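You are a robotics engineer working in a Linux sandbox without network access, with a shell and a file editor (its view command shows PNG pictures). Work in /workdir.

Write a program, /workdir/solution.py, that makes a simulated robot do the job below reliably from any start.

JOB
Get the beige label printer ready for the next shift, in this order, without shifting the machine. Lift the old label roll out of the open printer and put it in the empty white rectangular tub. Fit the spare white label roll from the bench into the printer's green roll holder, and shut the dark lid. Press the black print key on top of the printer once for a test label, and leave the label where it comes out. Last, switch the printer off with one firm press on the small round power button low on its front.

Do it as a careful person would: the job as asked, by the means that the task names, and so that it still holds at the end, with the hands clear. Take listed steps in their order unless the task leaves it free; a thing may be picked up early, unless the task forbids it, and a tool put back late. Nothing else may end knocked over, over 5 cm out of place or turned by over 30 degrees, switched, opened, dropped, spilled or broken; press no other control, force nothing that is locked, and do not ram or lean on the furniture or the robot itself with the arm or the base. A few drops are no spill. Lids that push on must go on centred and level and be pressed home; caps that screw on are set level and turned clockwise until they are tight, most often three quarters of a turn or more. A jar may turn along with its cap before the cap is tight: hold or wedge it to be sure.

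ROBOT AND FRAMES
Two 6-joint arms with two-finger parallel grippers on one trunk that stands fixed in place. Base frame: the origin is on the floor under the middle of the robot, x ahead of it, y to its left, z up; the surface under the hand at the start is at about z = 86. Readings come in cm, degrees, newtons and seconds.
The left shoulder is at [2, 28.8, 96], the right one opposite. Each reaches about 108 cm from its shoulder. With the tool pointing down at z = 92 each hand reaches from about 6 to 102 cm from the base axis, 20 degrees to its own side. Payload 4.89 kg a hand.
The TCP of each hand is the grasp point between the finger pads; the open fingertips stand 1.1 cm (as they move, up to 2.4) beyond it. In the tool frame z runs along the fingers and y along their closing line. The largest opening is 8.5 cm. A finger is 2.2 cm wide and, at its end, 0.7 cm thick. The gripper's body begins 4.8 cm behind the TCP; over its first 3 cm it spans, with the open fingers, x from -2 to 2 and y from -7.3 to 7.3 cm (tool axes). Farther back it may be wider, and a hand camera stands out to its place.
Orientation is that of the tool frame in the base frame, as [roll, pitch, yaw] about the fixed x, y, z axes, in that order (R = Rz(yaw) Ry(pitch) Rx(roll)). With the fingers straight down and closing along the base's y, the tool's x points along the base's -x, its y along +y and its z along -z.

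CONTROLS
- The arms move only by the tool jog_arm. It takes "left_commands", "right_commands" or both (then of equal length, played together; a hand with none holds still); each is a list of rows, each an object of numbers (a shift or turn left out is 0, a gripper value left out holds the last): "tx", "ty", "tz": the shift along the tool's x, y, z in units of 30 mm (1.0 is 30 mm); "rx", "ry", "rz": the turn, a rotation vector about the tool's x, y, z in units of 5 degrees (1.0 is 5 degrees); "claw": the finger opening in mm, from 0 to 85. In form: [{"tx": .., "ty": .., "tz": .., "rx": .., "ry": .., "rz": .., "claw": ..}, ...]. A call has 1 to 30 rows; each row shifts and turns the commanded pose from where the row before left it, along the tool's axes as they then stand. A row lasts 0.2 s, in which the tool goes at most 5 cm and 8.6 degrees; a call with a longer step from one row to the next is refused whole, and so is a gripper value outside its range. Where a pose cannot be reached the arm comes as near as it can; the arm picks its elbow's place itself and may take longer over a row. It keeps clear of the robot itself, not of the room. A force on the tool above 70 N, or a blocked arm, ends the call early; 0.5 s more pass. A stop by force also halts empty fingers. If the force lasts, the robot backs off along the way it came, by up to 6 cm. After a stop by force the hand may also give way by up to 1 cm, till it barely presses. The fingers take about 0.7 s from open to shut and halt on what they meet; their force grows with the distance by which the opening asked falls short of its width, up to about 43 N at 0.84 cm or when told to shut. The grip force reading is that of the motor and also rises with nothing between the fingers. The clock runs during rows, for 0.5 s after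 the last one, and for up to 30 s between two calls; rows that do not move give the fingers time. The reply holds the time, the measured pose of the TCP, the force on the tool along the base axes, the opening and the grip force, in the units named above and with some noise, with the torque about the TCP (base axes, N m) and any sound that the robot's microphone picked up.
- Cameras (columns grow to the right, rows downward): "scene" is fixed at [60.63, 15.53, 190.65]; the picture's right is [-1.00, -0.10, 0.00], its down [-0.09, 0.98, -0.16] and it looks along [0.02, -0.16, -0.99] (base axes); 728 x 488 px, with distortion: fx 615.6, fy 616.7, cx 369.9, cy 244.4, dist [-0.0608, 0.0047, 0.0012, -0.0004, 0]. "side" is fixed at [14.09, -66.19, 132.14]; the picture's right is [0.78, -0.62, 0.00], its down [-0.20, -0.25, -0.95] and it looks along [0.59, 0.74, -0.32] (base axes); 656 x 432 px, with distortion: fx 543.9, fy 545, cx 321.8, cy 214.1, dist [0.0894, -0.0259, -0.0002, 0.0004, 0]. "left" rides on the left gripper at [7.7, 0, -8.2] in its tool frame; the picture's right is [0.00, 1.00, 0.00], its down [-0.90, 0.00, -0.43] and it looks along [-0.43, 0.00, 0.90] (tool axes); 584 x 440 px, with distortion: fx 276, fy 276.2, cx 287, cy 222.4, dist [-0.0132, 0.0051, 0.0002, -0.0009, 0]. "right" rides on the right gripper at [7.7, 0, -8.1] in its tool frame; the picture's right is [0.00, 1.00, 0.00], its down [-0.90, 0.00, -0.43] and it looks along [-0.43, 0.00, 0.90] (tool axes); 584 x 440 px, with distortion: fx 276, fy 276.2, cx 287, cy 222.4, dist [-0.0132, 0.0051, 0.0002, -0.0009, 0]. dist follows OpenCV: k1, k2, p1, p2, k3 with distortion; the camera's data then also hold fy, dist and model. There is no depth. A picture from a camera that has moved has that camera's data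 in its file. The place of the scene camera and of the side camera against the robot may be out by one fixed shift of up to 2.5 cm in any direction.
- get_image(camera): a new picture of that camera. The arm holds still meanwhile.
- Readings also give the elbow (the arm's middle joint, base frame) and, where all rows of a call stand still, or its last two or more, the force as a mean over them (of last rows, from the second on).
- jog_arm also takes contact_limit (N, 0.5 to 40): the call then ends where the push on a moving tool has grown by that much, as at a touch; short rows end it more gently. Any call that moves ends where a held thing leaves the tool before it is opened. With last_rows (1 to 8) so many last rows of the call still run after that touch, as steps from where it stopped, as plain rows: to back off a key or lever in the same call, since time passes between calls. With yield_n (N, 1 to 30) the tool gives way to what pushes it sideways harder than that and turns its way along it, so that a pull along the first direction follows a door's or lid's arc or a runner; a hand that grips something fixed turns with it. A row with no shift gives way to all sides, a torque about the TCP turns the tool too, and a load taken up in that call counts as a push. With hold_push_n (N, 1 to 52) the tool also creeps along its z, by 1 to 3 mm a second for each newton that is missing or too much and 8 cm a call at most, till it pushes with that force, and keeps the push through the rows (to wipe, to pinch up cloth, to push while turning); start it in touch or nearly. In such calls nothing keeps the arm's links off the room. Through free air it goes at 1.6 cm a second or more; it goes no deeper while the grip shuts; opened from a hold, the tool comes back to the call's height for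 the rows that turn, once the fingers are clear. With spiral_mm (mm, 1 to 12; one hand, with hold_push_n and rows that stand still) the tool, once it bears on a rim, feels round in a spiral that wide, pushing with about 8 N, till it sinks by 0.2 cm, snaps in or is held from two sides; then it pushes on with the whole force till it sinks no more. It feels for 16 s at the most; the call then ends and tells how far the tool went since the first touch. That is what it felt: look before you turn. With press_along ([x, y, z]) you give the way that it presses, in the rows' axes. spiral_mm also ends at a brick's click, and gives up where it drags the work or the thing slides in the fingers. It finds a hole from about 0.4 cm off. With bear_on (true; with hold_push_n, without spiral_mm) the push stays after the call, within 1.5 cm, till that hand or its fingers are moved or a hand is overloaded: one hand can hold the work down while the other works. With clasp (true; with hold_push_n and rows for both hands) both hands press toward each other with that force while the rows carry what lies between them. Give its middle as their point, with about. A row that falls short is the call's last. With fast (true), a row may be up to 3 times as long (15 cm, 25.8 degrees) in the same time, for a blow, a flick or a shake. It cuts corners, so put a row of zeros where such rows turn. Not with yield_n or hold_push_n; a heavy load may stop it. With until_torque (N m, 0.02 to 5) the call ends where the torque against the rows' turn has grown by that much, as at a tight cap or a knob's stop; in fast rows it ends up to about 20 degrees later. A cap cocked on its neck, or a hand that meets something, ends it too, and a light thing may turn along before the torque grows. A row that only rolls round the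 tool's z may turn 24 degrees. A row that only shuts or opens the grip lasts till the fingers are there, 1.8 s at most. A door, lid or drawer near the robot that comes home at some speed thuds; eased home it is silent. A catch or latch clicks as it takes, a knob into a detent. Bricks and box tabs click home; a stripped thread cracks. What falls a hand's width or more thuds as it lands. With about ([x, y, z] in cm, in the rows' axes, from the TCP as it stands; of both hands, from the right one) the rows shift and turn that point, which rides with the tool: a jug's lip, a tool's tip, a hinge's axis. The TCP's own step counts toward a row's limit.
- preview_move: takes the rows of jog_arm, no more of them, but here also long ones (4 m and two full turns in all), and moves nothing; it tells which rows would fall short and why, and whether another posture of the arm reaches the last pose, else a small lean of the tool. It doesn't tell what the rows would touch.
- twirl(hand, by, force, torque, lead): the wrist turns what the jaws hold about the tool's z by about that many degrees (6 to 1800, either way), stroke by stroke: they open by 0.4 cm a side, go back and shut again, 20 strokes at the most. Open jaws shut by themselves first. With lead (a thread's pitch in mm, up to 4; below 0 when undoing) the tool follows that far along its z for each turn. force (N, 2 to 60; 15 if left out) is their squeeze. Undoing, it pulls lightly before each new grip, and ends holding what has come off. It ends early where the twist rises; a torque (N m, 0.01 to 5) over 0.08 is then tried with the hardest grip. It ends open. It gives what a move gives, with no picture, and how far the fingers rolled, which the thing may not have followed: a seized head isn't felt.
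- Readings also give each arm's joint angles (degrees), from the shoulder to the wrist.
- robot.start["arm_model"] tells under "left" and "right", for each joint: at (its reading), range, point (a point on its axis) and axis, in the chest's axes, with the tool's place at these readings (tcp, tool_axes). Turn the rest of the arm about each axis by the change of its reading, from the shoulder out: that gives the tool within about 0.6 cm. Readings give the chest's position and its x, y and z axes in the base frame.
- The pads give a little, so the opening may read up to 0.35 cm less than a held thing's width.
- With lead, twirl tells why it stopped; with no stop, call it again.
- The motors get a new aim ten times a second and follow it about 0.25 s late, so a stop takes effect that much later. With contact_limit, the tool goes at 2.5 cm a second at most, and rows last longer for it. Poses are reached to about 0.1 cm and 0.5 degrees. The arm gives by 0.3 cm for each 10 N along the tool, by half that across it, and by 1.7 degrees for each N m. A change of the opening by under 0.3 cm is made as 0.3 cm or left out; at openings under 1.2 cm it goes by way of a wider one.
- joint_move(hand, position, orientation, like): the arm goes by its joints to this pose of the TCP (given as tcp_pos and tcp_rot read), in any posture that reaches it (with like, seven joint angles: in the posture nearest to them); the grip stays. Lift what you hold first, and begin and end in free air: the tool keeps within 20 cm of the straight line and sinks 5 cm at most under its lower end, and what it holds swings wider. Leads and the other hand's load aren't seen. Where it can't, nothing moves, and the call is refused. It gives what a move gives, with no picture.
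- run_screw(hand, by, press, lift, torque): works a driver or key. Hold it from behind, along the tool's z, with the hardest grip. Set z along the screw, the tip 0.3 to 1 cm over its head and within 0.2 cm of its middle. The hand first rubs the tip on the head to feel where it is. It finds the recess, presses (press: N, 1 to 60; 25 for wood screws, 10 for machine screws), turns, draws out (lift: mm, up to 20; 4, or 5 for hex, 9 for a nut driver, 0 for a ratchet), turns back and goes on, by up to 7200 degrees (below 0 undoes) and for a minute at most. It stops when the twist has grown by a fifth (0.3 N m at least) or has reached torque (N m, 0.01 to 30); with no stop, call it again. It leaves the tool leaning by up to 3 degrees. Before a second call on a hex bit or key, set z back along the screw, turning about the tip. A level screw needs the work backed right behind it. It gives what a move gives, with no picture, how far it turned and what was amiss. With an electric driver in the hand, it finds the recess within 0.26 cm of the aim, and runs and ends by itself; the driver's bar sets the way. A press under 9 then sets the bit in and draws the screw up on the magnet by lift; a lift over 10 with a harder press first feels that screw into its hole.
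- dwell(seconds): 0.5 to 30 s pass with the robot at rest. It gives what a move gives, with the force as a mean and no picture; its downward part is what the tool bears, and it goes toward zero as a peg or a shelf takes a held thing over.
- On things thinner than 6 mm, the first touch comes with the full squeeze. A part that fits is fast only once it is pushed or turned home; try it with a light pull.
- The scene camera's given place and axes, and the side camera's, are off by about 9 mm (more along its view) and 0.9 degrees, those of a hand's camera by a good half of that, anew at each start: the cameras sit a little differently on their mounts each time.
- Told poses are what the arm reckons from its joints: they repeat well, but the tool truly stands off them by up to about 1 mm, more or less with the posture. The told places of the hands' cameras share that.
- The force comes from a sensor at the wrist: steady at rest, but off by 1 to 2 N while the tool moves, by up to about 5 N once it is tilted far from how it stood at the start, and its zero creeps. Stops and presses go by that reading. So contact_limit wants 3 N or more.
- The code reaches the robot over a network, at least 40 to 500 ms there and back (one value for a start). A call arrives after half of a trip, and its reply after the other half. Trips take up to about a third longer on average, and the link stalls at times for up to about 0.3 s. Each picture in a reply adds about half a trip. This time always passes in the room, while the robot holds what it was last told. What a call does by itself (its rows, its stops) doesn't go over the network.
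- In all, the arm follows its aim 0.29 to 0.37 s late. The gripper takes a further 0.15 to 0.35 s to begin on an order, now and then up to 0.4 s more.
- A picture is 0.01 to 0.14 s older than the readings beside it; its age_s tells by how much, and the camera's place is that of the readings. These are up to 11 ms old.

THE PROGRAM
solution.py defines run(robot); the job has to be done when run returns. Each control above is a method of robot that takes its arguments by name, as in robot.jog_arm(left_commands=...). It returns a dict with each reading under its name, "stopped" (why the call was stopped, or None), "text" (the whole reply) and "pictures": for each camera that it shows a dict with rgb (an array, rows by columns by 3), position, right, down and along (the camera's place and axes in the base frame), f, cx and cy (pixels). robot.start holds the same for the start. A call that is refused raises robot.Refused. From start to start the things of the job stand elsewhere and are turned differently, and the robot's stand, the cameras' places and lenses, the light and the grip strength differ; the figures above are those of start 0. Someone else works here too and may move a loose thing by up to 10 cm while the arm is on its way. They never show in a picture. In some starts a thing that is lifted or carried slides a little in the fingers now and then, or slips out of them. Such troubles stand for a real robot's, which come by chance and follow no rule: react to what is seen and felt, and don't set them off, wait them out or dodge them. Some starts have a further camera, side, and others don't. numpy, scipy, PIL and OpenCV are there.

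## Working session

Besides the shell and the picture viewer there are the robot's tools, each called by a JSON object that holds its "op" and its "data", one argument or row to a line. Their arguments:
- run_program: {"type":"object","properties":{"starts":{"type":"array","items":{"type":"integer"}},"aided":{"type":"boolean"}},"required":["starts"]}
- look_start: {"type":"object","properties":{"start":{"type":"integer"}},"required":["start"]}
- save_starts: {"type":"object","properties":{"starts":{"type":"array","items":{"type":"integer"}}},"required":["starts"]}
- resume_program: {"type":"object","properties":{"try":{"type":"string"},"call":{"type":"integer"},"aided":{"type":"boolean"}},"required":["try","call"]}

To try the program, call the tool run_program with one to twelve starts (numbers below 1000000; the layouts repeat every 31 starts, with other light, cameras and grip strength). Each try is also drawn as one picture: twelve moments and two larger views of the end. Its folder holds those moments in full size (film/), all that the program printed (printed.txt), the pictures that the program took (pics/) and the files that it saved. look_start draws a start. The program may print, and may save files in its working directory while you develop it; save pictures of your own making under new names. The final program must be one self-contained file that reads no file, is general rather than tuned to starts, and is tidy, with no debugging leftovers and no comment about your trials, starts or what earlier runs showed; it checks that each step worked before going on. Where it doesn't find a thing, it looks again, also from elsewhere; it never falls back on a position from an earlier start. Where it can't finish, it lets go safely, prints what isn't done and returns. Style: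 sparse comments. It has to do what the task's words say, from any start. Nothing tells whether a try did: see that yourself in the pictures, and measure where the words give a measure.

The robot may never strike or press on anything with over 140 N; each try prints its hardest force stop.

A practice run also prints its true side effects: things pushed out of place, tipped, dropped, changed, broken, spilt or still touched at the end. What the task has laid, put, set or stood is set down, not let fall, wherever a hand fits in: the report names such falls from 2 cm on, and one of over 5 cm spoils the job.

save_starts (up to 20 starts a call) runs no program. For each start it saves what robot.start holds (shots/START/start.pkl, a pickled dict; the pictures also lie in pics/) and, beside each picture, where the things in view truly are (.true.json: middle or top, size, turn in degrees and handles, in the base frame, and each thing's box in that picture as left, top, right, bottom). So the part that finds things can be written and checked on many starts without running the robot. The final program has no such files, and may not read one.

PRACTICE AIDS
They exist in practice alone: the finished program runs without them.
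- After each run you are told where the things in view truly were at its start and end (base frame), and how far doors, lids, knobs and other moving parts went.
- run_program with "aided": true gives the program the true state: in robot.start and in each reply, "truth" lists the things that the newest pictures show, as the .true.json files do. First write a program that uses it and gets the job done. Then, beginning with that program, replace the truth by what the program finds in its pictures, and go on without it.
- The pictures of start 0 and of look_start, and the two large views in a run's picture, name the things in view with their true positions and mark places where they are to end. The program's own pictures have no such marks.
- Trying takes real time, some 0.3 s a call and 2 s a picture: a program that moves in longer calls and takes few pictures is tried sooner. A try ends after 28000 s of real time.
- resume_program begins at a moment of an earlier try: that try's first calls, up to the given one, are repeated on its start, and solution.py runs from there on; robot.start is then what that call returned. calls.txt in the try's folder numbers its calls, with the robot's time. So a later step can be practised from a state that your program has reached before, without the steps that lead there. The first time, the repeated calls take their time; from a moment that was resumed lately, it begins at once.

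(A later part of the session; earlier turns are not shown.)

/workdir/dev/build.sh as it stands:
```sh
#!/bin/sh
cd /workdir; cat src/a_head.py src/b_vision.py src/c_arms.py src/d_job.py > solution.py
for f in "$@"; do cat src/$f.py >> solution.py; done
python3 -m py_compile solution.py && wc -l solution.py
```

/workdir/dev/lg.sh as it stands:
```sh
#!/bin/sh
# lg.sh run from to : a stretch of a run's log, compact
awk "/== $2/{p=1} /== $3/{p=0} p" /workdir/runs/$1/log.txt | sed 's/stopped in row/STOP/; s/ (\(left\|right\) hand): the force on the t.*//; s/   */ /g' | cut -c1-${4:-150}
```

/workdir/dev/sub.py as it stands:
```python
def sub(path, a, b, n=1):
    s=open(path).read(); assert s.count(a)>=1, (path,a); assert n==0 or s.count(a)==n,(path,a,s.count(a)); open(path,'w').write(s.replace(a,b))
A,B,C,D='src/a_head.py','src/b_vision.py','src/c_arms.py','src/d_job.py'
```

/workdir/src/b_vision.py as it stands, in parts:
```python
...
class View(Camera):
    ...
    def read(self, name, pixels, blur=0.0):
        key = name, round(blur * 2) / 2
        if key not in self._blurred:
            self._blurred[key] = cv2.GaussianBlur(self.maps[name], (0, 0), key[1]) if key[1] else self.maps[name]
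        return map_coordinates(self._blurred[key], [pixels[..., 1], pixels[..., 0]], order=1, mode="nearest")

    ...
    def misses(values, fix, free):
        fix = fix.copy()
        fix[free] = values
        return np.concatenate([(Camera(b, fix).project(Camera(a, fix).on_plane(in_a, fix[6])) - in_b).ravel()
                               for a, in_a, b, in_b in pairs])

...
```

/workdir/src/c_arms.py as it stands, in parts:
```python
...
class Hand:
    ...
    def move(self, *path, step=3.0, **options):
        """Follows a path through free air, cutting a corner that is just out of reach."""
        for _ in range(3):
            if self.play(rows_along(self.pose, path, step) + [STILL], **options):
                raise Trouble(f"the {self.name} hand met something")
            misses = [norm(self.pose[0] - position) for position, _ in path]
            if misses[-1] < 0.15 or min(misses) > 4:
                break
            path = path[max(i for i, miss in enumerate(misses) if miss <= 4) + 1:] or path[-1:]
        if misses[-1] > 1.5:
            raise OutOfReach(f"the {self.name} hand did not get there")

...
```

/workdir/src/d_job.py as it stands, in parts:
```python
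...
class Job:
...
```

{"op": "run_program", "data": {
  "starts": [46,49,50,51,52,53,54,55,56,57,58,59],
  "aided": true
}}

```text
start 46: the program ran to its end; ended at 344 s after 171 calls; force stops 0; side effects: none; picture: runs/021_start46/film.png
truly, at the start (base frame, cm): label roll middle [84.7, 15.0, 90.4], turned -90.0 degrees; sorting tub top [70.5, -13.2, 86.2], turned 142.0 degrees; label roll middle [67.3, 31.0, 89.5], turned -90.0 degrees; printer lid middle [91.7, 15.0, 102.6], turned to 78.0 degrees (shut 0.0, open 105.0); print key middle [75.5, 11.0, 94.7], slid to -0.0 (shut 0.0, open 0.2); printer power key middle [73.5, 11.0, 88.5], slid to -0.0 (shut 0.0, open 0.2); label printer middle [82.2, 15.0, 90.7], turned -90.0 degrees
truly, at the end (base frame, cm): label roll middle [69.9, -13.8, 90.0], turned -38.0 degrees; sorting tub top [70.5, -13.2, 86.2], turned 142.0 degrees; label roll middle [84.7, 14.9, 90.3], turned -90.0 degrees; printer lid middle [85.1, 15.0, 95.6], turned to -0.0 degrees (shut 0.0, open 105.0); print key middle [75.5, 11.0, 94.7], slid to -0.0 (shut 0.0, open 0.2); printer power key middle [73.5, 11.0, 88.5], slid to -0.0 (shut 0.0, open 0.2); label printer middle [82.2, 15.0, 90.7], turned -90.0 degrees; sponge middle [45.0, -47.0, 87.6]
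truly, parts that move: printer lid turns from 0 (shut) to 105 (open) degrees: 78 at the start, -0 to 78 on the way, -0 at the end; print key slides from 0 (shut) to 2 (open) mm: -0 at the start, -0 to -0 on the way, -0 at the end; printer power key slides from 0 (shut) to 2 (open) mm: -0 at the start, -0 to -0 on the way, -0 at the end; spray bottle trigger turns from 0 (shut) to 20 (open) degrees: -0 at the start, -0 to -0 on the way, -0 at the end; power strip switch turns from -12 (shut) to 12 (open) degrees: 12 at the start, 12 to 12 on the way, 12 at the end
Trouble: the roll slipped out of the fingers.
The printer is ready and switched off.

start 49: the program ran to its end; ended at 335 s after 202 calls; force stops 0; side effects: none; picture: runs/021_start49/film.png
truly, at the start (base frame, cm): label roll middle [84.7, 10.0, 90.4], turned -90.0 degrees; sorting tub top [66.4, -12.1, 86.2], turned -2.0 degrees; label roll middle [67.3, 26.0, 89.5], turned -90.0 degrees; printer lid middle [91.7, 10.0, 102.6], turned to 78.0 degrees (shut 0.0, open 105.0); print key middle [75.5, 6.0, 94.7], slid to -0.0 (shut 0.0, open 0.2); printer power key middle [73.5, 6.0, 88.5], slid to -0.0 (shut 0.0, open 0.2); label printer middle [82.2, 10.0, 90.7], turned -90.0 degrees
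truly, at the end (base frame, cm): label roll middle [66.4, -12.1, 89.9], turned -91.0 degrees; sorting tub top [66.4, -12.1, 86.2], turned -2.0 degrees; label roll middle [84.7, 9.9, 90.3], turned -90.0 degrees; printer lid middle [85.1, 10.0, 95.6], turned to -0.0 degrees (shut 0.0, open 105.0); print key middle [75.5, 6.0, 94.7], slid to -0.0 (shut 0.0, open 0.2); printer power key middle [73.5, 6.0, 88.5], slid to -0.0 (shut 0.0, open 0.2); label printer middle [82.2, 10.0, 90.7], turned -90.0 degrees; sponge middle [45.0, -52.0, 87.6]
truly, parts that move: printer lid turns from 0 (shut) to 105 (open) degrees: 78 at the start, -0 to 78 on the way, -0 at the end; print key slides from 0 (shut) to 2 (open) mm: -0 at the start, -0 to -0 on the way, -0 at the end; printer power key slides from 0 (shut) to 2 (open) mm: -0 at the start, -0 to -0 on the way, -0 at the end; power strip switch turns from -12 (shut) to 12 (open) degrees: 12 at the start, 12 to 12 on the way, 12 at the end; spray bottle trigger turns from 0 (shut) to 20 (open) degrees: -0 at the start, -0 to -0 on the way, -0 at the end
Trouble: the roll slipped out of the fingers.
Trouble: the roll slipped out of the fingers.
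The printer is ready and switched off.

start 50: the program ran to its end; ended at 395 s after 242 calls; force stops 0; side effects: none; picture: runs/021_start50/film.png
truly, at the start (base frame, cm): label roll middle [84.7, 10.0, 90.4], turned -90.0 degrees; sorting tub top [59.8, -30.6, 86.2], turned -110.0 degrees; label roll middle [67.3, 26.0, 89.5], turned -90.0 degrees; printer lid middle [91.7, 10.0, 102.6], turned to 78.0 degrees (shut 0.0, open 105.0); print key middle [75.5, 6.0, 94.7], slid to -0.0 (shut 0.0, open 0.2); label printer middle [82.2, 10.0, 90.7], turned -90.0 degrees; sorting tub middle [59.8, -30.6, 88.0], turned -110.0 degrees
truly, at the end (base frame, cm): label roll middle [60.3, -30.7, 89.9], turned -111.0 degrees; sorting tub top [59.8, -30.6, 86.2], turned -110.0 degrees; label roll middle [84.7, 10.1, 90.3], turned -90.0 degrees; printer lid middle [85.1, 10.0, 95.6], turned to -0.0 degrees (shut 0.0, open 105.0); print key middle [75.5, 6.0, 94.7], slid to -0.0 (shut 0.0, open 0.2); printer power key middle [73.5, 6.0, 88.5], slid to -0.0 (shut 0.0, open 0.2); label printer middle [82.2, 10.0, 90.7], turned -90.0 degrees; sponge middle [45.0, -52.0, 87.6]; sorting tub middle [59.8, -30.6, 88.0], turned -110.0 degrees
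truly, parts that move: printer lid turns from 0 (shut) to 105 (open) degrees: 78 at the start, -0 to 78 on the way, -0 at the end; print key slides from 0 (shut) to 2 (open) mm: -0 at the start, -0 to -0 on the way, -0 at the end; printer power key slides from 0 (shut) to 2 (open) mm: -0 at the start, -0 to -0 on the way, -0 at the end; power strip switch turns from -12 (shut) to 12 (open) degrees: 12 at the start, 12 to 12 on the way, 12 at the end; top left drawer slides from 0 (shut) to 420 (open) mm: 0 at the start, 0 to 0 on the way, 0 at the end; spray bottle trigger turns from 0 (shut) to 20 (open) degrees: -0 at the start, -0 to -0 on the way, -0 at the end; second left drawer slides from 0 (shut) to 420 (open) mm: 0 at the start, 0 to 0 on the way, 0 at the end
Trouble: the roll slipped out of the fingers.
Trouble: the roll slipped out of the fingers.
Trouble: the roll has to be taken again by its faces.
The printer is ready and switched off.

start 51: the program ran to its end; ended at 355 s after 193 calls; force stops 0; side effects: none; picture: runs/021_start51/film.png
truly, at the start (base frame, cm): label roll middle [79.7, 5.0, 90.4], turned -90.0 degrees; sorting tub top [73.5, -27.2, 86.2], turned -53.0 degrees; label roll middle [62.3, 21.0, 89.5], turned -90.0 degrees; printer lid middle [86.7, 5.0, 102.6], turned to 78.0 degrees (shut 0.0, open 105.0); print key middle [70.5, 1.0, 94.7], slid to -0.0 (shut 0.0, open 0.2); printer power key middle [68.5, 1.0, 88.5], slid to -0.0 (shut 0.0, open 0.2); label printer middle [77.2, 5.0, 90.7], turned -90.0 degrees
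truly, at the end (base frame, cm): label roll middle [72.7, -27.8, 90.0], turned -53.0 degrees; sorting tub top [73.5, -27.2, 86.2], turned -53.0 degrees; label roll middle [79.7, 4.9, 90.4], turned -90.0 degrees; printer lid middle [80.1, 5.0, 95.6], turned to -0.0 degrees (shut 0.0, open 105.0); print key middle [70.5, 1.0, 94.7], slid to -0.0 (shut 0.0, open 0.2); printer power key middle [68.5, 1.0, 88.5], slid to -0.0 (shut 0.0, open 0.2); label printer middle [77.2, 5.0, 90.7], turned -90.0 degrees; sponge middle [40.0, -57.0, 87.6]
truly, parts that move: printer lid turns from 0 (shut) to 105 (open) degrees: 78 at the start, -0 to 78 on the way, -0 at the end; print key slides from 0 (shut) to 2 (open) mm: -0 at the start, -0 to -0 on the way, -0 at the end; printer power key slides from 0 (shut) to 2 (open) mm: -0 at the start, -0 to -0 on the way, -0 at the end; power strip switch turns from -12 (shut) to 12 (open) degrees: 12 at the start, 12 to 12 on the way, 12 at the end; spray bottle trigger turns from 0 (shut) to 20 (open) degrees: -0 at the start, -0 to -0 on the way, -0 at the end
Trouble: the roll slipped out of the fingers.
Trouble: the roll slipped out of the fingers.
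The printer is ready and switched off.

start 52: the program ran to its end; ended at 310 s after 170 calls; force stops 0; side effects: none; picture: runs/021_start52/film.png
truly, at the start (base frame, cm): label roll middle [79.7, 15.0, 90.4], turned -90.0 degrees; sorting tub top [63.9, -7.2, 86.2], turned 66.0 degrees; label roll middle [62.3, 31.0, 89.5], turned -90.0 degrees; printer lid middle [86.7, 15.0, 102.6], turned to 78.0 degrees (shut 0.0, open 105.0); print key middle [70.5, 11.0, 94.7], slid to -0.0 (shut 0.0, open 0.2); printer power key middle [68.5, 11.0, 88.5], slid to -0.0 (shut 0.0, open 0.2); label printer middle [77.2, 15.0, 90.7], turned -90.0 degrees; sorting tub middle [63.9, -7.2, 88.0], turned 66.0 degrees
truly, at the end (base frame, cm): label roll middle [64.1, -6.7, 89.9], turned -25.0 degrees; sorting tub top [63.9, -7.2, 86.2], turned 66.0 degrees; label roll middle [79.7, 14.9, 90.4], turned -90.0 degrees; printer lid middle [80.1, 15.0, 95.6], turned to -0.0 degrees (shut 0.0, open 105.0); print key middle [70.5, 11.0, 94.7], slid to -0.0 (shut 0.0, open 0.2); printer power key middle [68.5, 11.0, 88.5], slid to -0.0 (shut 0.0, open 0.2); label printer middle [77.2, 15.0, 90.7], turned -90.0 degrees; sponge middle [40.0, -47.0, 87.6]; bagged spoon middle [68.4, -55.0, 86.7], turned -70.0 degrees
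truly, parts that move: printer lid turns from 0 (shut) to 105 (open) degrees: 78 at the start, -0 to 78 on the way, -0 at the end; print key slides from 0 (shut) to 2 (open) mm: -0 at the start, -0 to -0 on the way, -0 at the end; printer power key slides from 0 (shut) to 2 (open) mm: -0 at the start, -0 to -0 on the way, -0 at the end; spray bottle trigger turns from 0 (shut) to 20 (open) degrees: -0 at the start, -0 to -0 on the way, -0 at the end; power strip switch turns from -12 (shut) to 12 (open) degrees: 12 at the start, 12 to 12 on the way, 12 at the end
Trouble: the roll slipped out of the fingers.
The printer is ready and switched off.

start 53: the program ran to its end; ended at 347 s after 195 calls; force stops 0; side effects: none; picture: runs/021_start53/film.png
truly, at the start (base frame, cm): label roll middle [79.7, 10.0, 90.4], turned -90.0 degrees; sorting tub top [67.9, -30.1, 86.2], turned -176.0 degrees; label roll middle [62.3, 26.0, 89.5], turned -90.0 degrees; printer lid middle [86.7, 10.0, 102.6], turned to 78.0 degrees (shut 0.0, open 105.0); print key middle [70.5, 6.0, 94.7], slid to -0.0 (shut 0.0, open 0.2); printer power key middle [68.5, 6.0, 88.5], slid to -0.0 (shut 0.0, open 0.2); label printer middle [77.2, 10.0, 90.7], turned -90.0 degrees; jar lid middle [77.0, 27.0, 93.1], turned -90.0 degrees; small parts jar middle [77.0, 27.0, 89.7], turned -90.0 degrees; sorting tub middle [67.9, -30.1, 88.0], turned -176.0 degrees
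truly, at the end (base frame, cm): label roll middle [66.8, -30.1, 90.0], turned -85.0 degrees; label roll middle [80.0, 9.9, 90.3], turned -90.0 degrees; printer lid middle [80.1, 10.0, 95.6], turned to -0.0 degrees (shut 0.0, open 105.0); print key middle [70.5, 6.0, 94.7], slid to -0.0 (shut 0.0, open 0.2); printer power key middle [68.5, 6.0, 88.5], slid to -0.0 (shut 0.0, open 0.2); label printer middle [77.2, 10.0, 90.7], turned -90.0 degrees; sponge middle [40.0, -52.0, 87.6]; sorting tub middle [67.9, -30.1, 88.0], turned -176.0 degrees
truly, parts that move: printer lid turns from 0 (shut) to 105 (open) degrees: 78 at the start, -0 to 78 on the way, -0 at the end; print key slides from 0 (shut) to 2 (open) mm: -0 at the start, -0 to -0 on the way, -0 at the end; printer power key slides from 0 (shut) to 2 (open) mm: -0 at the start, -0 to -0 on the way, -0 at the end; spray bottle trigger turns from 0 (shut) to 20 (open) degrees: -0 at the start, -0 to -0 on the way, -0 at the end; power strip switch turns from -12 (shut) to 12 (open) degrees: 12 at the start, 12 to 12 on the way, 12 at the end
Trouble: the roll slipped out of the fingers.
Trouble: the roll slipped out of the fingers.
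The printer is ready and switched off.

start 54: the program ran to its end; ended at 412 s after 281 calls; force stops 0; side effects: none; picture: runs/021_start54/film.png
truly, at the start (base frame, cm): label roll middle [84.7, 10.0, 90.4], turned -90.0 degrees; sorting tub top [61.3, -10.3, 86.2], turned -5.0 degrees; label roll middle [67.3, 26.0, 89.5], turned -90.0 degrees; printer lid middle [91.7, 10.0, 102.6], turned to 78.0 degrees (shut 0.0, open 105.0); print key middle [75.5, 6.0, 94.7], slid to -0.0 (shut 0.0, open 0.2); printer power key middle [73.5, 6.0, 88.5], slid to -0.0 (shut 0.0, open 0.2); label printer middle [82.2, 10.0, 90.7], turned -90.0 degrees; sorting tub middle [61.3, -10.3, 88.0], turned -5.0 degrees
truly, at the end (base frame, cm): label roll middle [61.4, -9.4, 89.9], turned 177.0 degrees; sorting tub top [61.3, -10.3, 86.2], turned -5.0 degrees; label roll middle [84.7, 10.0, 90.3], turned -90.0 degrees; printer lid middle [85.1, 10.0, 95.6], turned to -0.0 degrees (shut 0.0, open 105.0); print key middle [75.5, 6.0, 94.7], slid to -0.0 (shut 0.0, open 0.2); printer power key middle [73.5, 6.0, 88.5], slid to -0.0 (shut 0.0, open 0.2); label printer middle [82.2, 10.0, 90.7], turned -90.0 degrees; sponge middle [45.0, -52.0, 87.6]
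truly, parts that move: printer lid turns from 0 (shut) to 105 (open) degrees: 78 at the start, -0 to 78 on the way, -0 at the end; print key slides from 0 (shut) to 2 (open) mm: -0 at the start, -0 to -0 on the way, -0 at the end; printer power key slides from 0 (shut) to 2 (open) mm: -0 at the start, -0 to -0 on the way, -0 at the end; power strip switch turns from -12 (shut) to 12 (open) degrees: 12 at the start, 12 to 12 on the way, 12 at the end; spray bottle trigger turns from 0 (shut) to 20 (open) degrees: -0 at the start, -0 to -0 on the way, -0 at the end; top left drawer slides from 0 (shut) to 420 (open) mm: 0 at the start, 0 to 0 on the way, 0 at the end; second left drawer slides from 0 (shut) to 420 (open) mm: 0 at the start, 0 to 0 on the way, 0 at the end
Trouble: the roll slipped out of the fingers.
Trouble: the roll slipped out of the fingers.
Trouble: the fingers had no room round the roll.
Trouble: the right hand did not get there.
Trouble: the right hand did not get there.
Trouble: the roll slipped out of the fingers.
The printer is ready and switched off.

start 55: the program ran to its end; ended at 497 s after 262 calls; force stops 0; side effects: none; picture: runs/021_start55/film.png
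truly, at the start (base frame, cm): label roll middle [84.7, 15.0, 90.4], turned -90.0 degrees; sorting tub top [67.8, -25.1, 86.2], turned 153.0 degrees; label roll middle [67.3, 31.0, 89.5], turned -90.0 degrees; printer lid middle [91.7, 15.0, 102.6], turned to 78.0 degrees (shut 0.0, open 105.0); print key middle [75.5, 11.0, 94.7], slid to -0.0 (shut 0.0, open 0.2); printer power key middle [73.5, 11.0, 88.5], slid to -0.0 (shut 0.0, open 0.2); label printer middle [82.2, 15.0, 90.7], turned -90.0 degrees
truly, at the end (base frame, cm): label roll middle [67.7, -25.0, 89.9], turned 152.0 degrees; sorting tub top [67.8, -25.1, 86.2], turned 153.0 degrees; label roll middle [84.8, 14.8, 90.3], turned -90.0 degrees; printer lid middle [85.1, 15.0, 95.6], turned to -0.0 degrees (shut 0.0, open 105.0); print key middle [75.5, 11.0, 94.7], slid to -0.0 (shut 0.0, open 0.2); printer power key middle [73.5, 11.0, 88.5], slid to -0.0 (shut 0.0, open 0.2); label printer middle [82.2, 15.0, 90.7], turned -90.0 degrees; sponge middle [45.0, -47.0, 87.6]
truly, parts that move: printer lid turns from 0 (shut) to 105 (open) degrees: 78 at the start, -0 to 78 on the way, -0 at the end; print key slides from 0 (shut) to 2 (open) mm: -0 at the start, -0 to -0 on the way, -0 at the end; printer power key slides from 0 (shut) to 2 (open) mm: -0 at the start, -0 to -0 on the way, -0 at the end; spray bottle trigger turns from 0 (shut) to 20 (open) degrees: -0 at the start, -0 to -0 on the way, -0 at the end; power strip switch turns from -12 (shut) to 12 (open) degrees: 12 at the start, 12 to 12 on the way, 12 at the end; top left drawer slides from 0 (shut) to 420 (open) mm: 0 at the start, 0 to 0 on the way, 0 at the end; second left drawer slides from 0 (shut) to 420 (open) mm: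 0 at the start, 0 to 0 on the way, 0 at the end
Trouble: the roll slipped out of the fingers.
Trouble: the roll slipped out of the fingers.
Trouble: the fingers had no room round the roll.
Trouble: the roll has to be taken again by its faces.
The printer is ready and switched off.

start 56: the program ran to its end; ended at 519 s after 318 calls; force stops 0; side effects: none; picture: runs/021_start56/film.png
truly, at the start (base frame, cm): label roll middle [84.7, 10.0, 90.4], turned -90.0 degrees; sorting tub top [71.5, -33.2, 86.2], turned 132.0 degrees; label roll middle [67.3, 26.0, 89.5], turned -90.0 degrees; printer lid middle [91.7, 10.0, 102.6], turned to 78.0 degrees (shut 0.0, open 105.0); print key middle [75.5, 6.0, 94.7], slid to -0.0 (shut 0.0, open 0.2); printer power key middle [73.5, 6.0, 88.5], slid to -0.0 (shut 0.0, open 0.2); label printer middle [82.2, 10.0, 90.7], turned -90.0 degrees
truly, at the end (base frame, cm): label roll middle [71.9, -32.6, 89.9], turned 132.0 degrees; sorting tub top [71.4, -33.3, 86.2], turned 132.0 degrees; label roll middle [85.0, 9.8, 90.3], turned -90.0 degrees; printer lid middle [85.1, 10.0, 95.6], turned to -0.0 degrees (shut 0.0, open 105.0); print key middle [75.5, 6.0, 94.7], slid to -0.0 (shut 0.0, open 0.2); printer power key middle [73.5, 6.0, 88.5], slid to -0.0 (shut 0.0, open 0.2); label printer middle [82.2, 10.0, 90.7], turned -90.0 degrees; sponge middle [45.0, -52.0, 87.6]
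truly, parts that move: printer lid turns from 0 (shut) to 105 (open) degrees: 78 at the start, -0 to 78 on the way, -0 at the end; print key slides from 0 (shut) to 2 (open) mm: -0 at the start, -0 to -0 on the way, -0 at the end; printer power key slides from 0 (shut) to 2 (open) mm: -0 at the start, -0 to -0 on the way, -0 at the end; spray bottle trigger turns from 0 (shut) to 20 (open) degrees: -0 at the start, -0 to -0 on the way, -0 at the end; power strip switch turns from -12 (shut) to 12 (open) degrees: 12 at the start, 12 to 12 on the way, 12 at the end; top left drawer slides from 0 (shut) to 420 (open) mm: 0 at the start, 0 to 0 on the way, 0 at the end; second left drawer slides from 0 (shut) to 420 (open) mm: 0 at the start, 0 to 0 on the way, 0 at the end
Trouble: the roll slipped out of the fingers.
Trouble: the roll slipped out of the fingers.
Trouble: the fingers had no room round the roll.
Trouble: the roll has to be taken again by its faces.
Trouble: the roll slipped out of the fingers.
Trouble: the fingers had no room round the roll.
Trouble: the roll has to be taken again by its faces.
Trouble: the roll slipped out of the fingers.
The printer is ready and switched off.

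start 57: the program ran to its end; ended at 331 s after 221 calls; force stops 0; side effects: none; picture: runs/021_start57/film.png
truly, at the start (base frame, cm): label roll middle [84.7, 15.0, 90.4], turned -90.0 degrees; sorting tub top [64.8, -30.7, 86.2], turned -1.0 degrees; label roll middle [67.3, 31.0, 89.5], turned -90.0 degrees; printer lid middle [91.7, 15.0, 102.6], turned to 78.0 degrees (shut 0.0, open 105.0); print key middle [75.5, 11.0, 94.7], slid to -0.0 (shut 0.0, open 0.2); printer power key middle [73.5, 11.0, 88.5], slid to -0.0 (shut 0.0, open 0.2); label printer middle [82.2, 15.0, 90.7], turned -90.0 degrees
truly, at the end (base frame, cm): label roll middle [64.9, -30.7, 89.5], turned 1.0 degrees; sorting tub top [64.8, -30.7, 86.2], turned -1.0 degrees; label roll middle [85.0, 14.9, 90.3], turned -90.0 degrees; printer lid middle [85.1, 15.0, 95.6], turned to -0.0 degrees (shut 0.0, open 105.0); print key middle [75.5, 11.0, 94.7], slid to -0.0 (shut 0.0, open 0.2); printer power key middle [73.5, 11.0, 88.5], slid to -0.0 (shut 0.0, open 0.2); label printer middle [82.2, 15.0, 90.7], turned -90.0 degrees; sponge middle [45.0, -47.0, 87.6]; sorting tub middle [64.8, -30.7, 88.0], turned -1.0 degrees
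truly, parts that move: printer lid turns from 0 (shut) to 105 (open) degrees: 78 at the start, -0 to 78 on the way, -0 at the end; print key slides from 0 (shut) to 2 (open) mm: -0 at the start, -0 to -0 on the way, -0 at the end; printer power key slides from 0 (shut) to 2 (open) mm: -0 at the start, -0 to -0 on the way, -0 at the end; spray bottle trigger turns from 0 (shut) to 20 (open) degrees: -0 at the start, -0 to -0 on the way, -0 at the end; power strip switch turns from -12 (shut) to 12 (open) degrees: 12 at the start, 12 to 12 on the way, 12 at the end
Trouble: the roll slipped out of the fingers.
Trouble: the roll slipped out of the fingers.
The printer is ready and switched off.

start 58: the program ran to its end; ended at 398 s after 267 calls; force stops 0; side effects: none; picture: runs/021_start58/film.png
truly, at the start (base frame, cm): label roll middle [84.7, 10.0, 90.4], turned -90.0 degrees; sorting tub top [68.2, -16.0, 86.2], turned -148.0 degrees; label roll middle [67.3, 26.0, 89.5], turned -90.0 degrees; printer lid middle [91.7, 10.0, 102.6], turned to 78.0 degrees (shut 0.0, open 105.0); print key middle [75.5, 6.0, 94.7], slid to -0.0 (shut 0.0, open 0.2); printer power key middle [73.5, 6.0, 88.5], slid to -0.0 (shut 0.0, open 0.2); label printer middle [82.2, 10.0, 90.7], turned -90.0 degrees
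truly, at the end (base frame, cm): label roll middle [68.4, -15.9, 89.9], turned -59.0 degrees; sorting tub top [68.2, -16.0, 86.2], turned -148.0 degrees; label roll middle [84.7, 9.9, 90.4], turned -90.0 degrees; printer lid middle [85.1, 10.0, 95.6], turned to -0.0 degrees (shut 0.0, open 105.0); print key middle [75.5, 6.0, 94.7], slid to -0.0 (shut 0.0, open 0.2); printer power key middle [73.5, 6.0, 88.5], slid to -0.0 (shut 0.0, open 0.2); label printer middle [82.2, 10.0, 90.7], turned -90.0 degrees; sponge middle [45.0, -52.0, 87.6]
truly, parts that move: printer lid turns from 0 (shut) to 105 (open) degrees: 78 at the start, -0 to 78 on the way, -0 at the end; print key slides from 0 (shut) to 2 (open) mm: -0 at the start, -0 to -0 on the way, -0 at the end; printer power key slides from 0 (shut) to 2 (open) mm: -0 at the start, -0 to -0 on the way, -0 at the end; power strip switch turns from -12 (shut) to 12 (open) degrees: 12 at the start, 12 to 12 on the way, 12 at the end; spray bottle trigger turns from 0 (shut) to 20 (open) degrees: -0 at the start, -0 to -0 on the way, -0 at the end
Trouble: the roll slipped out of the fingers.
Trouble: the roll slipped out of the fingers.
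Trouble: the roll has to be taken again by its faces.
Trouble: the roll is not where it was.
The printer is ready and switched off.

start 59: the program ran to its end; ended at 470 s after 275 calls; force stops 0; side effects: none; picture: runs/021_start59/film.png
truly, at the start (base frame, cm): label roll middle [84.7, 10.0, 90.4], turned -90.0 degrees; sorting tub top [65.4, -25.9, 86.2], turned 152.0 degrees; label roll middle [67.3, 26.0, 89.5], turned -90.0 degrees; printer lid middle [91.7, 10.0, 102.6], turned to 78.0 degrees (shut 0.0, open 105.0); print key middle [75.5, 6.0, 94.7], slid to -0.0 (shut 0.0, open 0.2); printer power key middle [73.5, 6.0, 88.5], slid to -0.0 (shut 0.0, open 0.2); label printer middle [82.2, 10.0, 90.7], turned -90.0 degrees
truly, at the end (base frame, cm): label roll middle [62.9, -29.7, 90.0], turned 145.0 degrees; sorting tub top [62.8, -29.8, 86.2], turned 146.0 degrees; label roll middle [84.9, 9.9, 90.3], turned -90.0 degrees; printer lid middle [85.1, 10.0, 95.6], turned to -0.0 degrees (shut 0.0, open 105.0); print key middle [75.5, 6.0, 94.7], slid to -0.0 (shut 0.0, open 0.2); printer power key middle [73.5, 6.0, 88.5], slid to -0.0 (shut 0.0, open 0.2); label printer middle [82.2, 10.0, 90.7], turned -90.0 degrees; sponge middle [45.0, -52.0, 87.6]; sorting tub middle [62.8, -29.8, 88.0], turned 146.0 degrees
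truly, parts that move: printer lid turns from 0 (shut) to 105 (open) degrees: 78 at the start, -0 to 78 on the way, -0 at the end; print key slides from 0 (shut) to 2 (open) mm: -0 at the start, -0 to -0 on the way, -0 at the end; printer power key slides from 0 (shut) to 2 (open) mm: -0 at the start, -0 to -0 on the way, -0 at the end; spray bottle trigger turns from 0 (shut) to 20 (open) degrees: -0 at the start, -0 to -0 on the way, -0 at the end; power strip switch turns from -12 (shut) to 12 (open) degrees: 12 at the start, 12 to 12 on the way, 12 at the end
Trouble: the roll slipped out of the fingers.
Trouble: the roll slipped out of the fingers.
Trouble: the fingers had no room round the roll.
Trouble: the fingers had no room round the roll.
Trouble: the roll has to be taken again by its faces.
The printer is ready and switched off.
```

```bash
cd /workdir && python3 dev/dg.py '021_*'; grep -h "blocke" runs/021*/log.txt | cut -c1-200; echo; dev/lg.sh 021_start59 remove_old_roll fit_spare 130 | grep -v find_printer | tail -32
```

```text
start46 
 drop@[-0.2 -0. 15.5] [0. -0. 4.6]y-0l-0 G6.2 ok
start49 
 drop@[-11.7 -19.5 19.3] [-9.2 -17.2 3.7]y2l1 G6.2 ok
 drop@[-17.7 16. 15.2] [-17.3 16.1 3.7]y-2l0 G6.2 ok
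start50 
 drop@[-6.1 -17.4 18.8] [-4.6 -12.1 3.6]y-2l0 G7.2 ok
 drop@[-0.3 -0.1 15.3] [-0.6 -0.4 6.6]y-1l46 G7.2 ok ASIDE
start51 
 drop@[-0.4 -1.9 18.8] [0.1 -0. 4.7]y1l1 G6.2 ok
 drop@[-11.9 10.7 18.7] [-11.5 13.3 3.7]y-4l1 G6.2 ok
start52 
 drop@[-11.9 10.6 18.8] [-13.2 11.2 3.7]y1l-1 G6.2 ok
start53 
 drop@[-0.3 -1.8 18.7] [0.1 0.1 4.6]y1l1 G6.2 ok
 drop@[-0.3 -0. 15.5] [0.6 -0.2 4.6]y-2l-1 G6.2 ok
start54 
 drop@[-0.7 -5.6 18.6] [-0.3 0.2 6.5]y0l-45 G7.2 ok
 SLIP@[-2.7 -3. 18.7] [-0.8 -0. 6.6]y-0l-52 N [0.3 0.2 6.5]y-0l-47 G7.2 ok ASIDE
 drop@[-17.7 16. 15.2] [-17.3 16.1 3.7]y-2l1 G6.2 ok
start55 
 drop@[-3.1 -14.5 18.9] [-1.4 -10.5 3.7]y-2l1 G7.2 ok
 drop@[-0.2 -0.2 17.1] [-1.3 -0.5 6.7]y0l43 N [-0.2 -0.4 6.7]y1l45 G7.2 ok ASIDE
start56 
 drop@[-2.2 -14.7 18.9] [-1.1 -11.4 3.8]y1l2 G7.2 ok
 drop@[-3.3 2.6 18.8] [-1. -0.2 6.5]y-0l47 N [0.4 -0.3 6.5]y-1l44 G7.2 ok ASIDE
 SLIP@[-2.4 3.4 18.7] [-0.8 0.5 6.6]y-0l-44 N [-0.2 0.4 6.6]y-1l-44 G7.2 ok ASIDE
 SLIP@[-26.5 -0.1 17.1] [-19.4 0.1 3.6]y1l-1 G6.2 ok
start57 
 drop@[-0.8 -7.3 18.8] [-0.4 0.2 6.6]y-1l-49 G7.2 ok
 drop@[-0.3 -0.1 15.4] [0.4 -0.4 4.4]y-0l-0 G6.2 ok
start58 
 drop@[-0.7 -1.7 18.7] [0. 0.4 4.5]y1l2 G6.2 ok
 drop@[-7.5 6.6 18.7] [-10.3 9.8 3.7]y2l-0 G7.2 ok ASIDE
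start59 
 drop@[-15.3 -35.9 19.4] [-14.8 -27.4 3.2]y-90l-90 G7.2 ok
 drop@[-0.4 -0.1 17. ] [-0.9 -0. 6.5]y0l49 N [-0.6 -0.1 6.5]y-0l47 N [-0.2 -0.2 6.5]y-0l45 G7.2 ok ASIDE

 !! the roll slipped out of the fingers
 #58 t86.2 right 1 [] -> [69.34, -25.91, 105.41] F[0.1, 0.3, -0.3] w7.59 
== remove_old_roll t 87.2 call 59
 v18 #62 right [ 66.41 -25.8 105.35] | roll [69.9, -17.4, 89.1] 52.0; tub [62.8, -29.8, 86.2] 146.0
 find_tub: [ 62.8 -29.74 85.98 145.33] s0.97 | [ 65.77 -25.49 85.98 144.63] s0.00
 v19 #65 right [ 63.71 -29.73 105.48] | 
 find_tub: [ 62.79 -29.76 85.98 145.7 ] s0.97 | [ 66.02 -25.16 85.98 144.52] s0.00
 v20 #71 right [ 78.32 9.96 106.64] | 
 v21 #74 right [ 71.23 -21.03 108.56] | 
 v22 #77 right [ 71.21 -30.83 108.68] | 
 find_rolls: [ 69.94 -17.46 89.25 -0.02 0. 1. ] s0.43 | [ 62.91 -33.27 88.87 0.83 -0.56 0.07] s0.20
 v23 #80 right [ 71.79 -12.42 104.69] | 
 v24 #83 right [ 71.84 -22.49 104.67] | 
 find_rolls: [ 69.9 -17.39 89.16 0.01 -0. -1. ] s0.49 | [ 63.1 -26.1 87.66 -0.83 0.54 -0.12] s0.19
 choose: [ 69.67 -17.44 89.48] z[ 0.57 0.13 -0.81] y[-0.24 0.97 -0. ] [0. 0. 0.4] 7.2
 #85 t114.8 right 1 [] -> [71.85, -22.48, 104.66] F[-0.1, 0.1, -0.5] w8.01 
 v25 #88 right [ 69.6 -17.4 95.51] | 
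 fit_roll: [ 69.8 -17.43 89.16 0.01 -0. -1. ] s0.35
 #89 t122.5 right 14 [6] -> [69.68, -17.5, 89.44] F[-0.7, 1.4, 0.9] w8.01 
 #90 t124.5 right 1 [] -> [69.68, -17.5, 89.44] F[-0.7, 1.4, 1.5] w7.15 
 #92 t127.6 right 7 [9] -> [69.71, -17.51, 92.44] F[-0.5, 0.9, -1.8] w7.15 
 v26 #95 right [ 66.78 -29.78 105.41] | roll [66.8, -29.8, 105.0] 1.0
 find_tub: [ 62.77 -29.73 85.98 145.75] s0.97 | [ 60.56 -32.95 85.98 325.43] s0.00
 choose: [ 62.5 -29.55 90.11] z[ 0.68 -0.46 -0.57] y[-0.56 -0.83 0. ] [0. 0. 0.4] 7.2
 #98 t142.5 right 19 [6] -> [62.61, -29.56, 90.76] F[0.1, 1.8, -0.4] w7.15 
 #99 t145.1 right 18 [4] -> [62.57, -29.57, 90.2] F[0.1, 1.3, 1.6] w7.15 STOP 10
 #100 t146.5 right 1 [] -> [62.57, -29.57, 90.21] F[0.0, 1.6, 1.2] w8.01 
 v27 #105 right [ 64.51 -24.68 104.68] | roll [62.9, -29.7, 90.0] 145.0
 v28 #108 right [ 64.62 -34.74 104.61] | 
 find_rolls: [ 62.92 -29.68 90.02 -0.82 0.57 -0.02] s0.55 | [ 71.56 -48.29 90.71 -0.92 -0.28 -0.27] s0.09
 v29 #111 right [ 63.77 -29.76 105.45] | 
 find_tub: [ 62.78 -29.75 85.98 145.68] s0.92 | [ 45.89 -43.63 85.98 161.29] s0.00
```

```bash
cd /workdir && dev/lg.sh 021_start54 remove_old_roll fit_spare 150 | grep -v "find_printer\|^right_\|^left_\|^ri$\|^chest" | tail -48
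```

```text
 #101 t123.4 right 1 [] -> [81.96, 7.0, 104.66] F[1.1, 0.9, 0.2] w7.63 
== remove_old_roll t 124.3 call 102
 v24 #105 right [ 62.3 -10.45 105.41] | roll [84.0, 10.0, 92.6] -90.0
 find_tub: [ 61.36 -10.36 85.99 175.03] s0.92 | [ 53.48 -24.94 85.99 71.49] s0.00
 v25 #110 right [ 78.22 9.94 106.53] | 
 v26 #116 right [ 77.51 11.72 108.2 ] | 
 v27 #119 right [ 83.73 2.03 108.66] | 
 find_rolls: [83.89 9.96 92.62 0. 0.61 -0.79] s0.42 | [79.32 12.96 93.24 -0.94 0.13 -0.31] s0.16
== nudge t 136.4 call 119
 #121 t150.4 right 1 [] -> [83.75, 2.02, 108.64] F[0.2, 0.8, 0.4] w0.0 
 #124 t158.7 right 15 [3] -> [78.43, 8.82, 97.32] F[1.3, 0.2, 0.7] w0.0 
 #125 t161.9 right 12 [5] -> [80.4, 8.85, 97.39] F[0.4, 0.3, 0.7] w0.0 
 !! the fingers had no room round the roll
== remove_old_roll t 163.2 call 126
 v28 #129 right [ 62.31 -10.3 105.44] | roll [85.1, 10.2, 92.5] -90.0
 find_tub: [ 61.34 -10.38 85.99 174.95] s0.92 | [ 80.76 -13.41 85.99 68.59] s0.00
 v29 #134 right [ 78.22 9.86 106.6 ] | 
 v30 #141 right [ 76.58 14.29 104.71] | 
 SHORT t: 176.9
 v31 #146 right [ 85.59 4.92 106.27] | 
 find_rolls: [85.02 10.19 92.54 -0. -0.68 0.73] s0.43 | [86.46 7.9 93.23 -0.62 -0.03 0.78] s0.16
 choose: [84.92 8.69 94.54] z[ 0.22 -0.01 -0.98] y[0.95 0.22 0.21] [ 1.56 -0. 1.96] 7.2
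 #148 t184.2 right 1 [] -> [85.59, 4.91, 106.27] F[0.2, 0.4, 0.8] w7.99 
 #151 t192.2 right 13 [6] -> [85.11, 8.69, 94.59] F[1.2, 0.8, 0.3] w7.99 
 #152 t194.2 right 1 [] -> [85.12, 8.69, 94.6] F[1.8, 1.0, 0.7] w7.2 
 #154 t197.6 right 7 [9] -> [84.41, 8.56, 97.53] F[1.5, 0.5, -2.2] w7.2 
 SHORT t: 198.9
right
 !! the right hand did not get there
== lay_aside t 198.9 call 156
 SHORT t: 200.1
right
 SHORT t: 201.1
right
 !! the right hand did not get there
== remove_old_roll t 201.1 call 159
 SHORT t: 202.3
 v32 #163 right [ 65.28 -10.36 105.45] | roll [64.0, -10.3, 103.1] 0.0
 find_tub: [ 61.21 -10.34 85.99 174.97] s0.98 | [ 57.67 -10.2 85.99 134.72] s0.00
 choose: [ 58.73 -10.15 90.17] z[ 0.71 0.02 -0.7 ] y[-0.09 -0.99 -0.12] [ 1.56 -0. 1.96] 7.2
 #166 t217.5 right 18 [6] -> [58.74, -10.01, 90.92] F[2.0, 1.0, -0.8] w7.16 
 #167 t219.3 right 19 [4] -> [58.71, -10.01, 90.65] F[1.7, 0.6, 0.4] w7.16 STOP 6
 #168 t220.7 right 1 [] -> [58.72, -10.0, 90.66] F[2.0, 1.2, 0.4] w8.03 
 v33 #173 right [ 63.06 -5.38 104.73] | roll [61.4, -9.4, 89.9] 177.0
 v34 #176 right [ 63.05 -15.26 104.67] | 
 find_rolls: [61.38 -9.51 89.85 1. -0.06 0.03] s0.54 | [ 58.86 -13.18 88.67 -1. 0.06 -0.06] s0.23
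 v35 #179 right [ 62.19 -10.32 105.46] | 
 find_tub: [ 61.36 -10.37 85.99 175.04] s0.85 | [ 51.54 -13.05 85.99 89.99] s0.00
```

View /workdir/runs/021_start54/film.png

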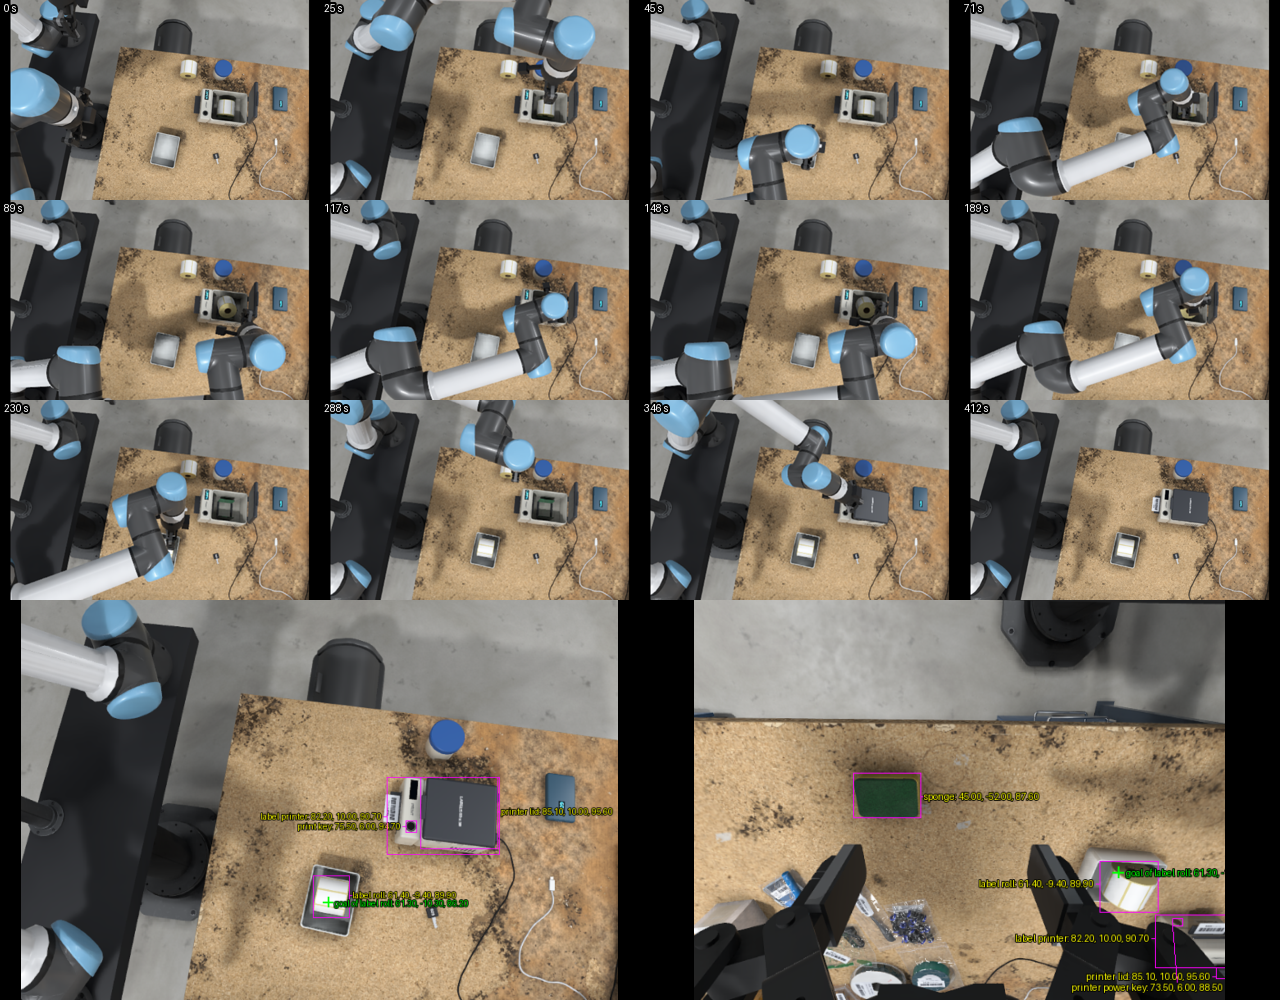

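```bash
cd /workdir && python3 - <<'E'
exec(open('dev/sub.py').read())
sub(C,'''            if misses[-1] < 0.15 or min(misses) > 4:
                break
            path = path[max(i for i, miss in enumerate(misses) if miss <= 4) + 1:] or path[-1:]
''','''            if misses[-1] < 0.15:
                return
            passed = max((i + 1 for i, miss in enumerate(misses) if miss < 4), default=0)
            path = path[passed:] or path[-1:]
''')
E
cat > src/z_blind.py <<'E'
Job.hints = lambda self, finder, pictures: []
E
dev/build.sh z_debug z_blind
```

```text
1235 solution.py
```

{"op": "run_program", "data": {
  "starts": [60,61,62,63],
  "aided": true
}}

```text
start 60: the program ran to its end; ended at 305 s after 172 calls; force stops 0; side effects: none; picture: runs/022_start60/film.png
truly, at the start (base frame, cm): label roll middle [79.7, 10.0, 90.4], turned -90.0 degrees; sorting tub top [55.5, -34.2, 86.2], turned -44.0 degrees; label roll middle [62.3, 26.0, 89.5], turned -90.0 degrees; printer lid middle [86.7, 10.0, 102.6], turned to 78.0 degrees (shut 0.0, open 105.0); print key middle [70.5, 6.0, 94.7], slid to -0.0 (shut 0.0, open 0.2); printer power key middle [68.5, 6.0, 88.5], slid to -0.0 (shut 0.0, open 0.2); label printer middle [77.2, 10.0, 90.7], turned -90.0 degrees
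truly, at the end (base frame, cm): label roll middle [54.7, -34.9, 90.0], turned -44.0 degrees; label roll middle [79.7, 9.9, 90.3], turned -90.0 degrees; printer lid middle [80.1, 10.0, 95.6], turned to -0.0 degrees (shut 0.0, open 105.0); print key middle [70.5, 6.0, 94.7], slid to -0.0 (shut 0.0, open 0.2); printer power key middle [68.5, 6.0, 88.5], slid to -0.0 (shut 0.0, open 0.2); label printer middle [77.2, 10.0, 90.7], turned -90.0 degrees; sponge middle [40.0, -52.0, 87.6]; sorting tub middle [55.5, -34.2, 88.0], turned -44.0 degrees
truly, parts that move: printer lid turns from 0 (shut) to 105 (open) degrees: 78 at the start, -0 to 78 on the way, -0 at the end; print key slides from 0 (shut) to 2 (open) mm: -0 at the start, -0 to -0 on the way, -0 at the end; printer power key slides from 0 (shut) to 2 (open) mm: -0 at the start, -0 to -0 on the way, -0 at the end; top left drawer slides from 0 (shut) to 420 (open) mm: 0 at the start, 0 to 0 on the way, 0 at the end; power strip switch turns from -12 (shut) to 12 (open) degrees: 12 at the start, 12 to 12 on the way, 12 at the end; second left drawer slides from 0 (shut) to 420 (open) mm: 0 at the start, 0 to 0 on the way, 0 at the end
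The printer is ready and switched off.

start 61: the program ran to its end; ended at 320 s after 173 calls; force stops 0; side effects: none; picture: runs/022_start61/film.png
truly, at the start (base frame, cm): label roll middle [84.7, 10.0, 90.4], turned -90.0 degrees; sorting tub top [68.7, -10.6, 86.2], turned -27.0 degrees; label roll middle [67.3, 26.0, 89.5], turned -90.0 degrees; printer lid middle [91.7, 10.0, 102.6], turned to 78.0 degrees (shut 0.0, open 105.0); print key middle [75.5, 6.0, 94.7], slid to -0.0 (shut 0.0, open 0.2); printer power key middle [73.5, 6.0, 88.5], slid to -0.0 (shut 0.0, open 0.2); label printer middle [82.2, 10.0, 90.7], turned -90.0 degrees; sorting tub middle [68.7, -10.6, 88.0], turned -27.0 degrees
truly, at the end (base frame, cm): label roll middle [68.8, -10.4, 89.9], turned -28.0 degrees; sorting tub top [68.7, -10.6, 86.2], turned -27.0 degrees; label roll middle [84.7, 10.0, 90.4], turned -90.0 degrees; printer lid middle [85.1, 10.0, 95.6], turned to -0.0 degrees (shut 0.0, open 105.0); print key middle [75.5, 6.0, 94.7], slid to -0.0 (shut 0.0, open 0.2); printer power key middle [73.5, 6.0, 88.5], slid to -0.0 (shut 0.0, open 0.2); label printer middle [82.2, 10.0, 90.7], turned -90.0 degrees; sponge middle [45.0, -52.0, 87.6]
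truly, parts that move: printer lid turns from 0 (shut) to 105 (open) degrees: 78 at the start, -0 to 78 on the way, -0 at the end; print key slides from 0 (shut) to 2 (open) mm: -0 at the start, -0 to -0 on the way, -0 at the end; printer power key slides from 0 (shut) to 2 (open) mm: -0 at the start, -0 to -0 on the way, -0 at the end; power strip switch turns from -12 (shut) to 12 (open) degrees: 12 at the start, 12 to 12 on the way, 12 at the end
The printer is ready and switched off.

start 62: the program ran to its end; ended at 266 s after 183 calls; force stops 0; side effects: none; picture: runs/022_start62/film.png
truly, at the start (base frame, cm): label roll middle [84.7, 10.0, 90.4], turned -90.0 degrees; sorting tub top [71.6, -26.7, 86.2], turned -12.0 degrees; label roll middle [67.3, 26.0, 89.5], turned -90.0 degrees; printer lid middle [91.7, 10.0, 102.6], turned to 78.0 degrees (shut 0.0, open 105.0); print key middle [75.5, 6.0, 94.7], slid to -0.0 (shut 0.0, open 0.2); printer power key middle [73.5, 6.0, 88.5], slid to -0.0 (shut 0.0, open 0.2); label printer middle [82.2, 10.0, 90.7], turned -90.0 degrees
truly, at the end (base frame, cm): label roll middle [71.6, -26.6, 89.9], turned -102.0 degrees; sorting tub top [71.6, -26.7, 86.2], turned -12.0 degrees; label roll middle [84.8, 9.9, 90.3], turned -90.0 degrees; printer lid middle [85.1, 10.0, 95.6], turned to -0.0 degrees (shut 0.0, open 105.0); print key middle [75.5, 6.0, 94.7], slid to -0.0 (shut 0.0, open 0.2); printer power key middle [73.5, 6.0, 88.5], slid to -0.0 (shut 0.0, open 0.2); label printer middle [82.2, 10.0, 90.7], turned -90.0 degrees; sponge middle [45.0, -52.0, 87.6]
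truly, parts that move: printer lid turns from 0 (shut) to 105 (open) degrees: 78 at the start, -0 to 78 on the way, -0 at the end; print key slides from 0 (shut) to 2 (open) mm: -0 at the start, -0 to -0 on the way, -0 at the end; printer power key slides from 0 (shut) to 2 (open) mm: -0 at the start, -0 to -0 on the way, -0 at the end; spray bottle trigger turns from 0 (shut) to 20 (open) degrees: -0 at the start, -0 to -0 on the way, -0 at the end; power strip switch turns from -12 (shut) to 12 (open) degrees: 12 at the start, 12 to 12 on the way, 12 at the end
The printer is ready and switched off.

start 63: the program ran to its end; ended at 326 s after 170 calls; force stops 0; side effects: none; picture: runs/022_start63/film.png
truly, at the start (base frame, cm): label roll middle [79.7, 15.0, 90.4], turned -90.0 degrees; sorting tub top [57.6, -10.1, 86.2], turned 176.0 degrees; label roll middle [62.3, 31.0, 89.5], turned -90.0 degrees; printer lid middle [86.7, 15.0, 102.6], turned to 78.0 degrees (shut 0.0, open 105.0); print key middle [70.5, 11.0, 94.7], slid to -0.0 (shut 0.0, open 0.2); printer power key middle [68.5, 11.0, 88.5], slid to -0.0 (shut 0.0, open 0.2); label printer middle [77.2, 15.0, 90.7], turned -90.0 degrees
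truly, at the end (base frame, cm): label roll middle [58.6, -10.1, 90.0], turned -94.0 degrees; sorting tub top [57.6, -10.1, 86.2], turned 176.0 degrees; label roll middle [79.7, 14.9, 90.3], turned -91.0 degrees; printer lid middle [80.1, 15.0, 95.6], turned to -0.0 degrees (shut 0.0, open 105.0); print key middle [70.5, 11.0, 94.7], slid to -0.0 (shut 0.0, open 0.2); printer power key middle [68.5, 11.0, 88.5], slid to -0.0 (shut 0.0, open 0.2); label printer middle [77.2, 15.0, 90.7], turned -90.0 degrees; sponge middle [40.0, -47.0, 87.6]; bagged spoon middle [68.4, -55.0, 86.7], turned -70.0 degrees
truly, parts that move: printer lid turns from 0 (shut) to 105 (open) degrees: 78 at the start, -0 to 78 on the way, -0 at the end; print key slides from 0 (shut) to 2 (open) mm: -0 at the start, -0 to -0 on the way, -0 at the end; printer power key slides from 0 (shut) to 2 (open) mm: -0 at the start, -0 to -0 on the way, -0 at the end; spray bottle trigger turns from 0 (shut) to 20 (open) degrees: -0 at the start, -0 to -0 on the way, -0 at the end; power strip switch turns from -12 (shut) to 12 (open) degrees: 12 at the start, 12 to 12 on the way, 12 at the end
The printer is ready and switched off.
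```

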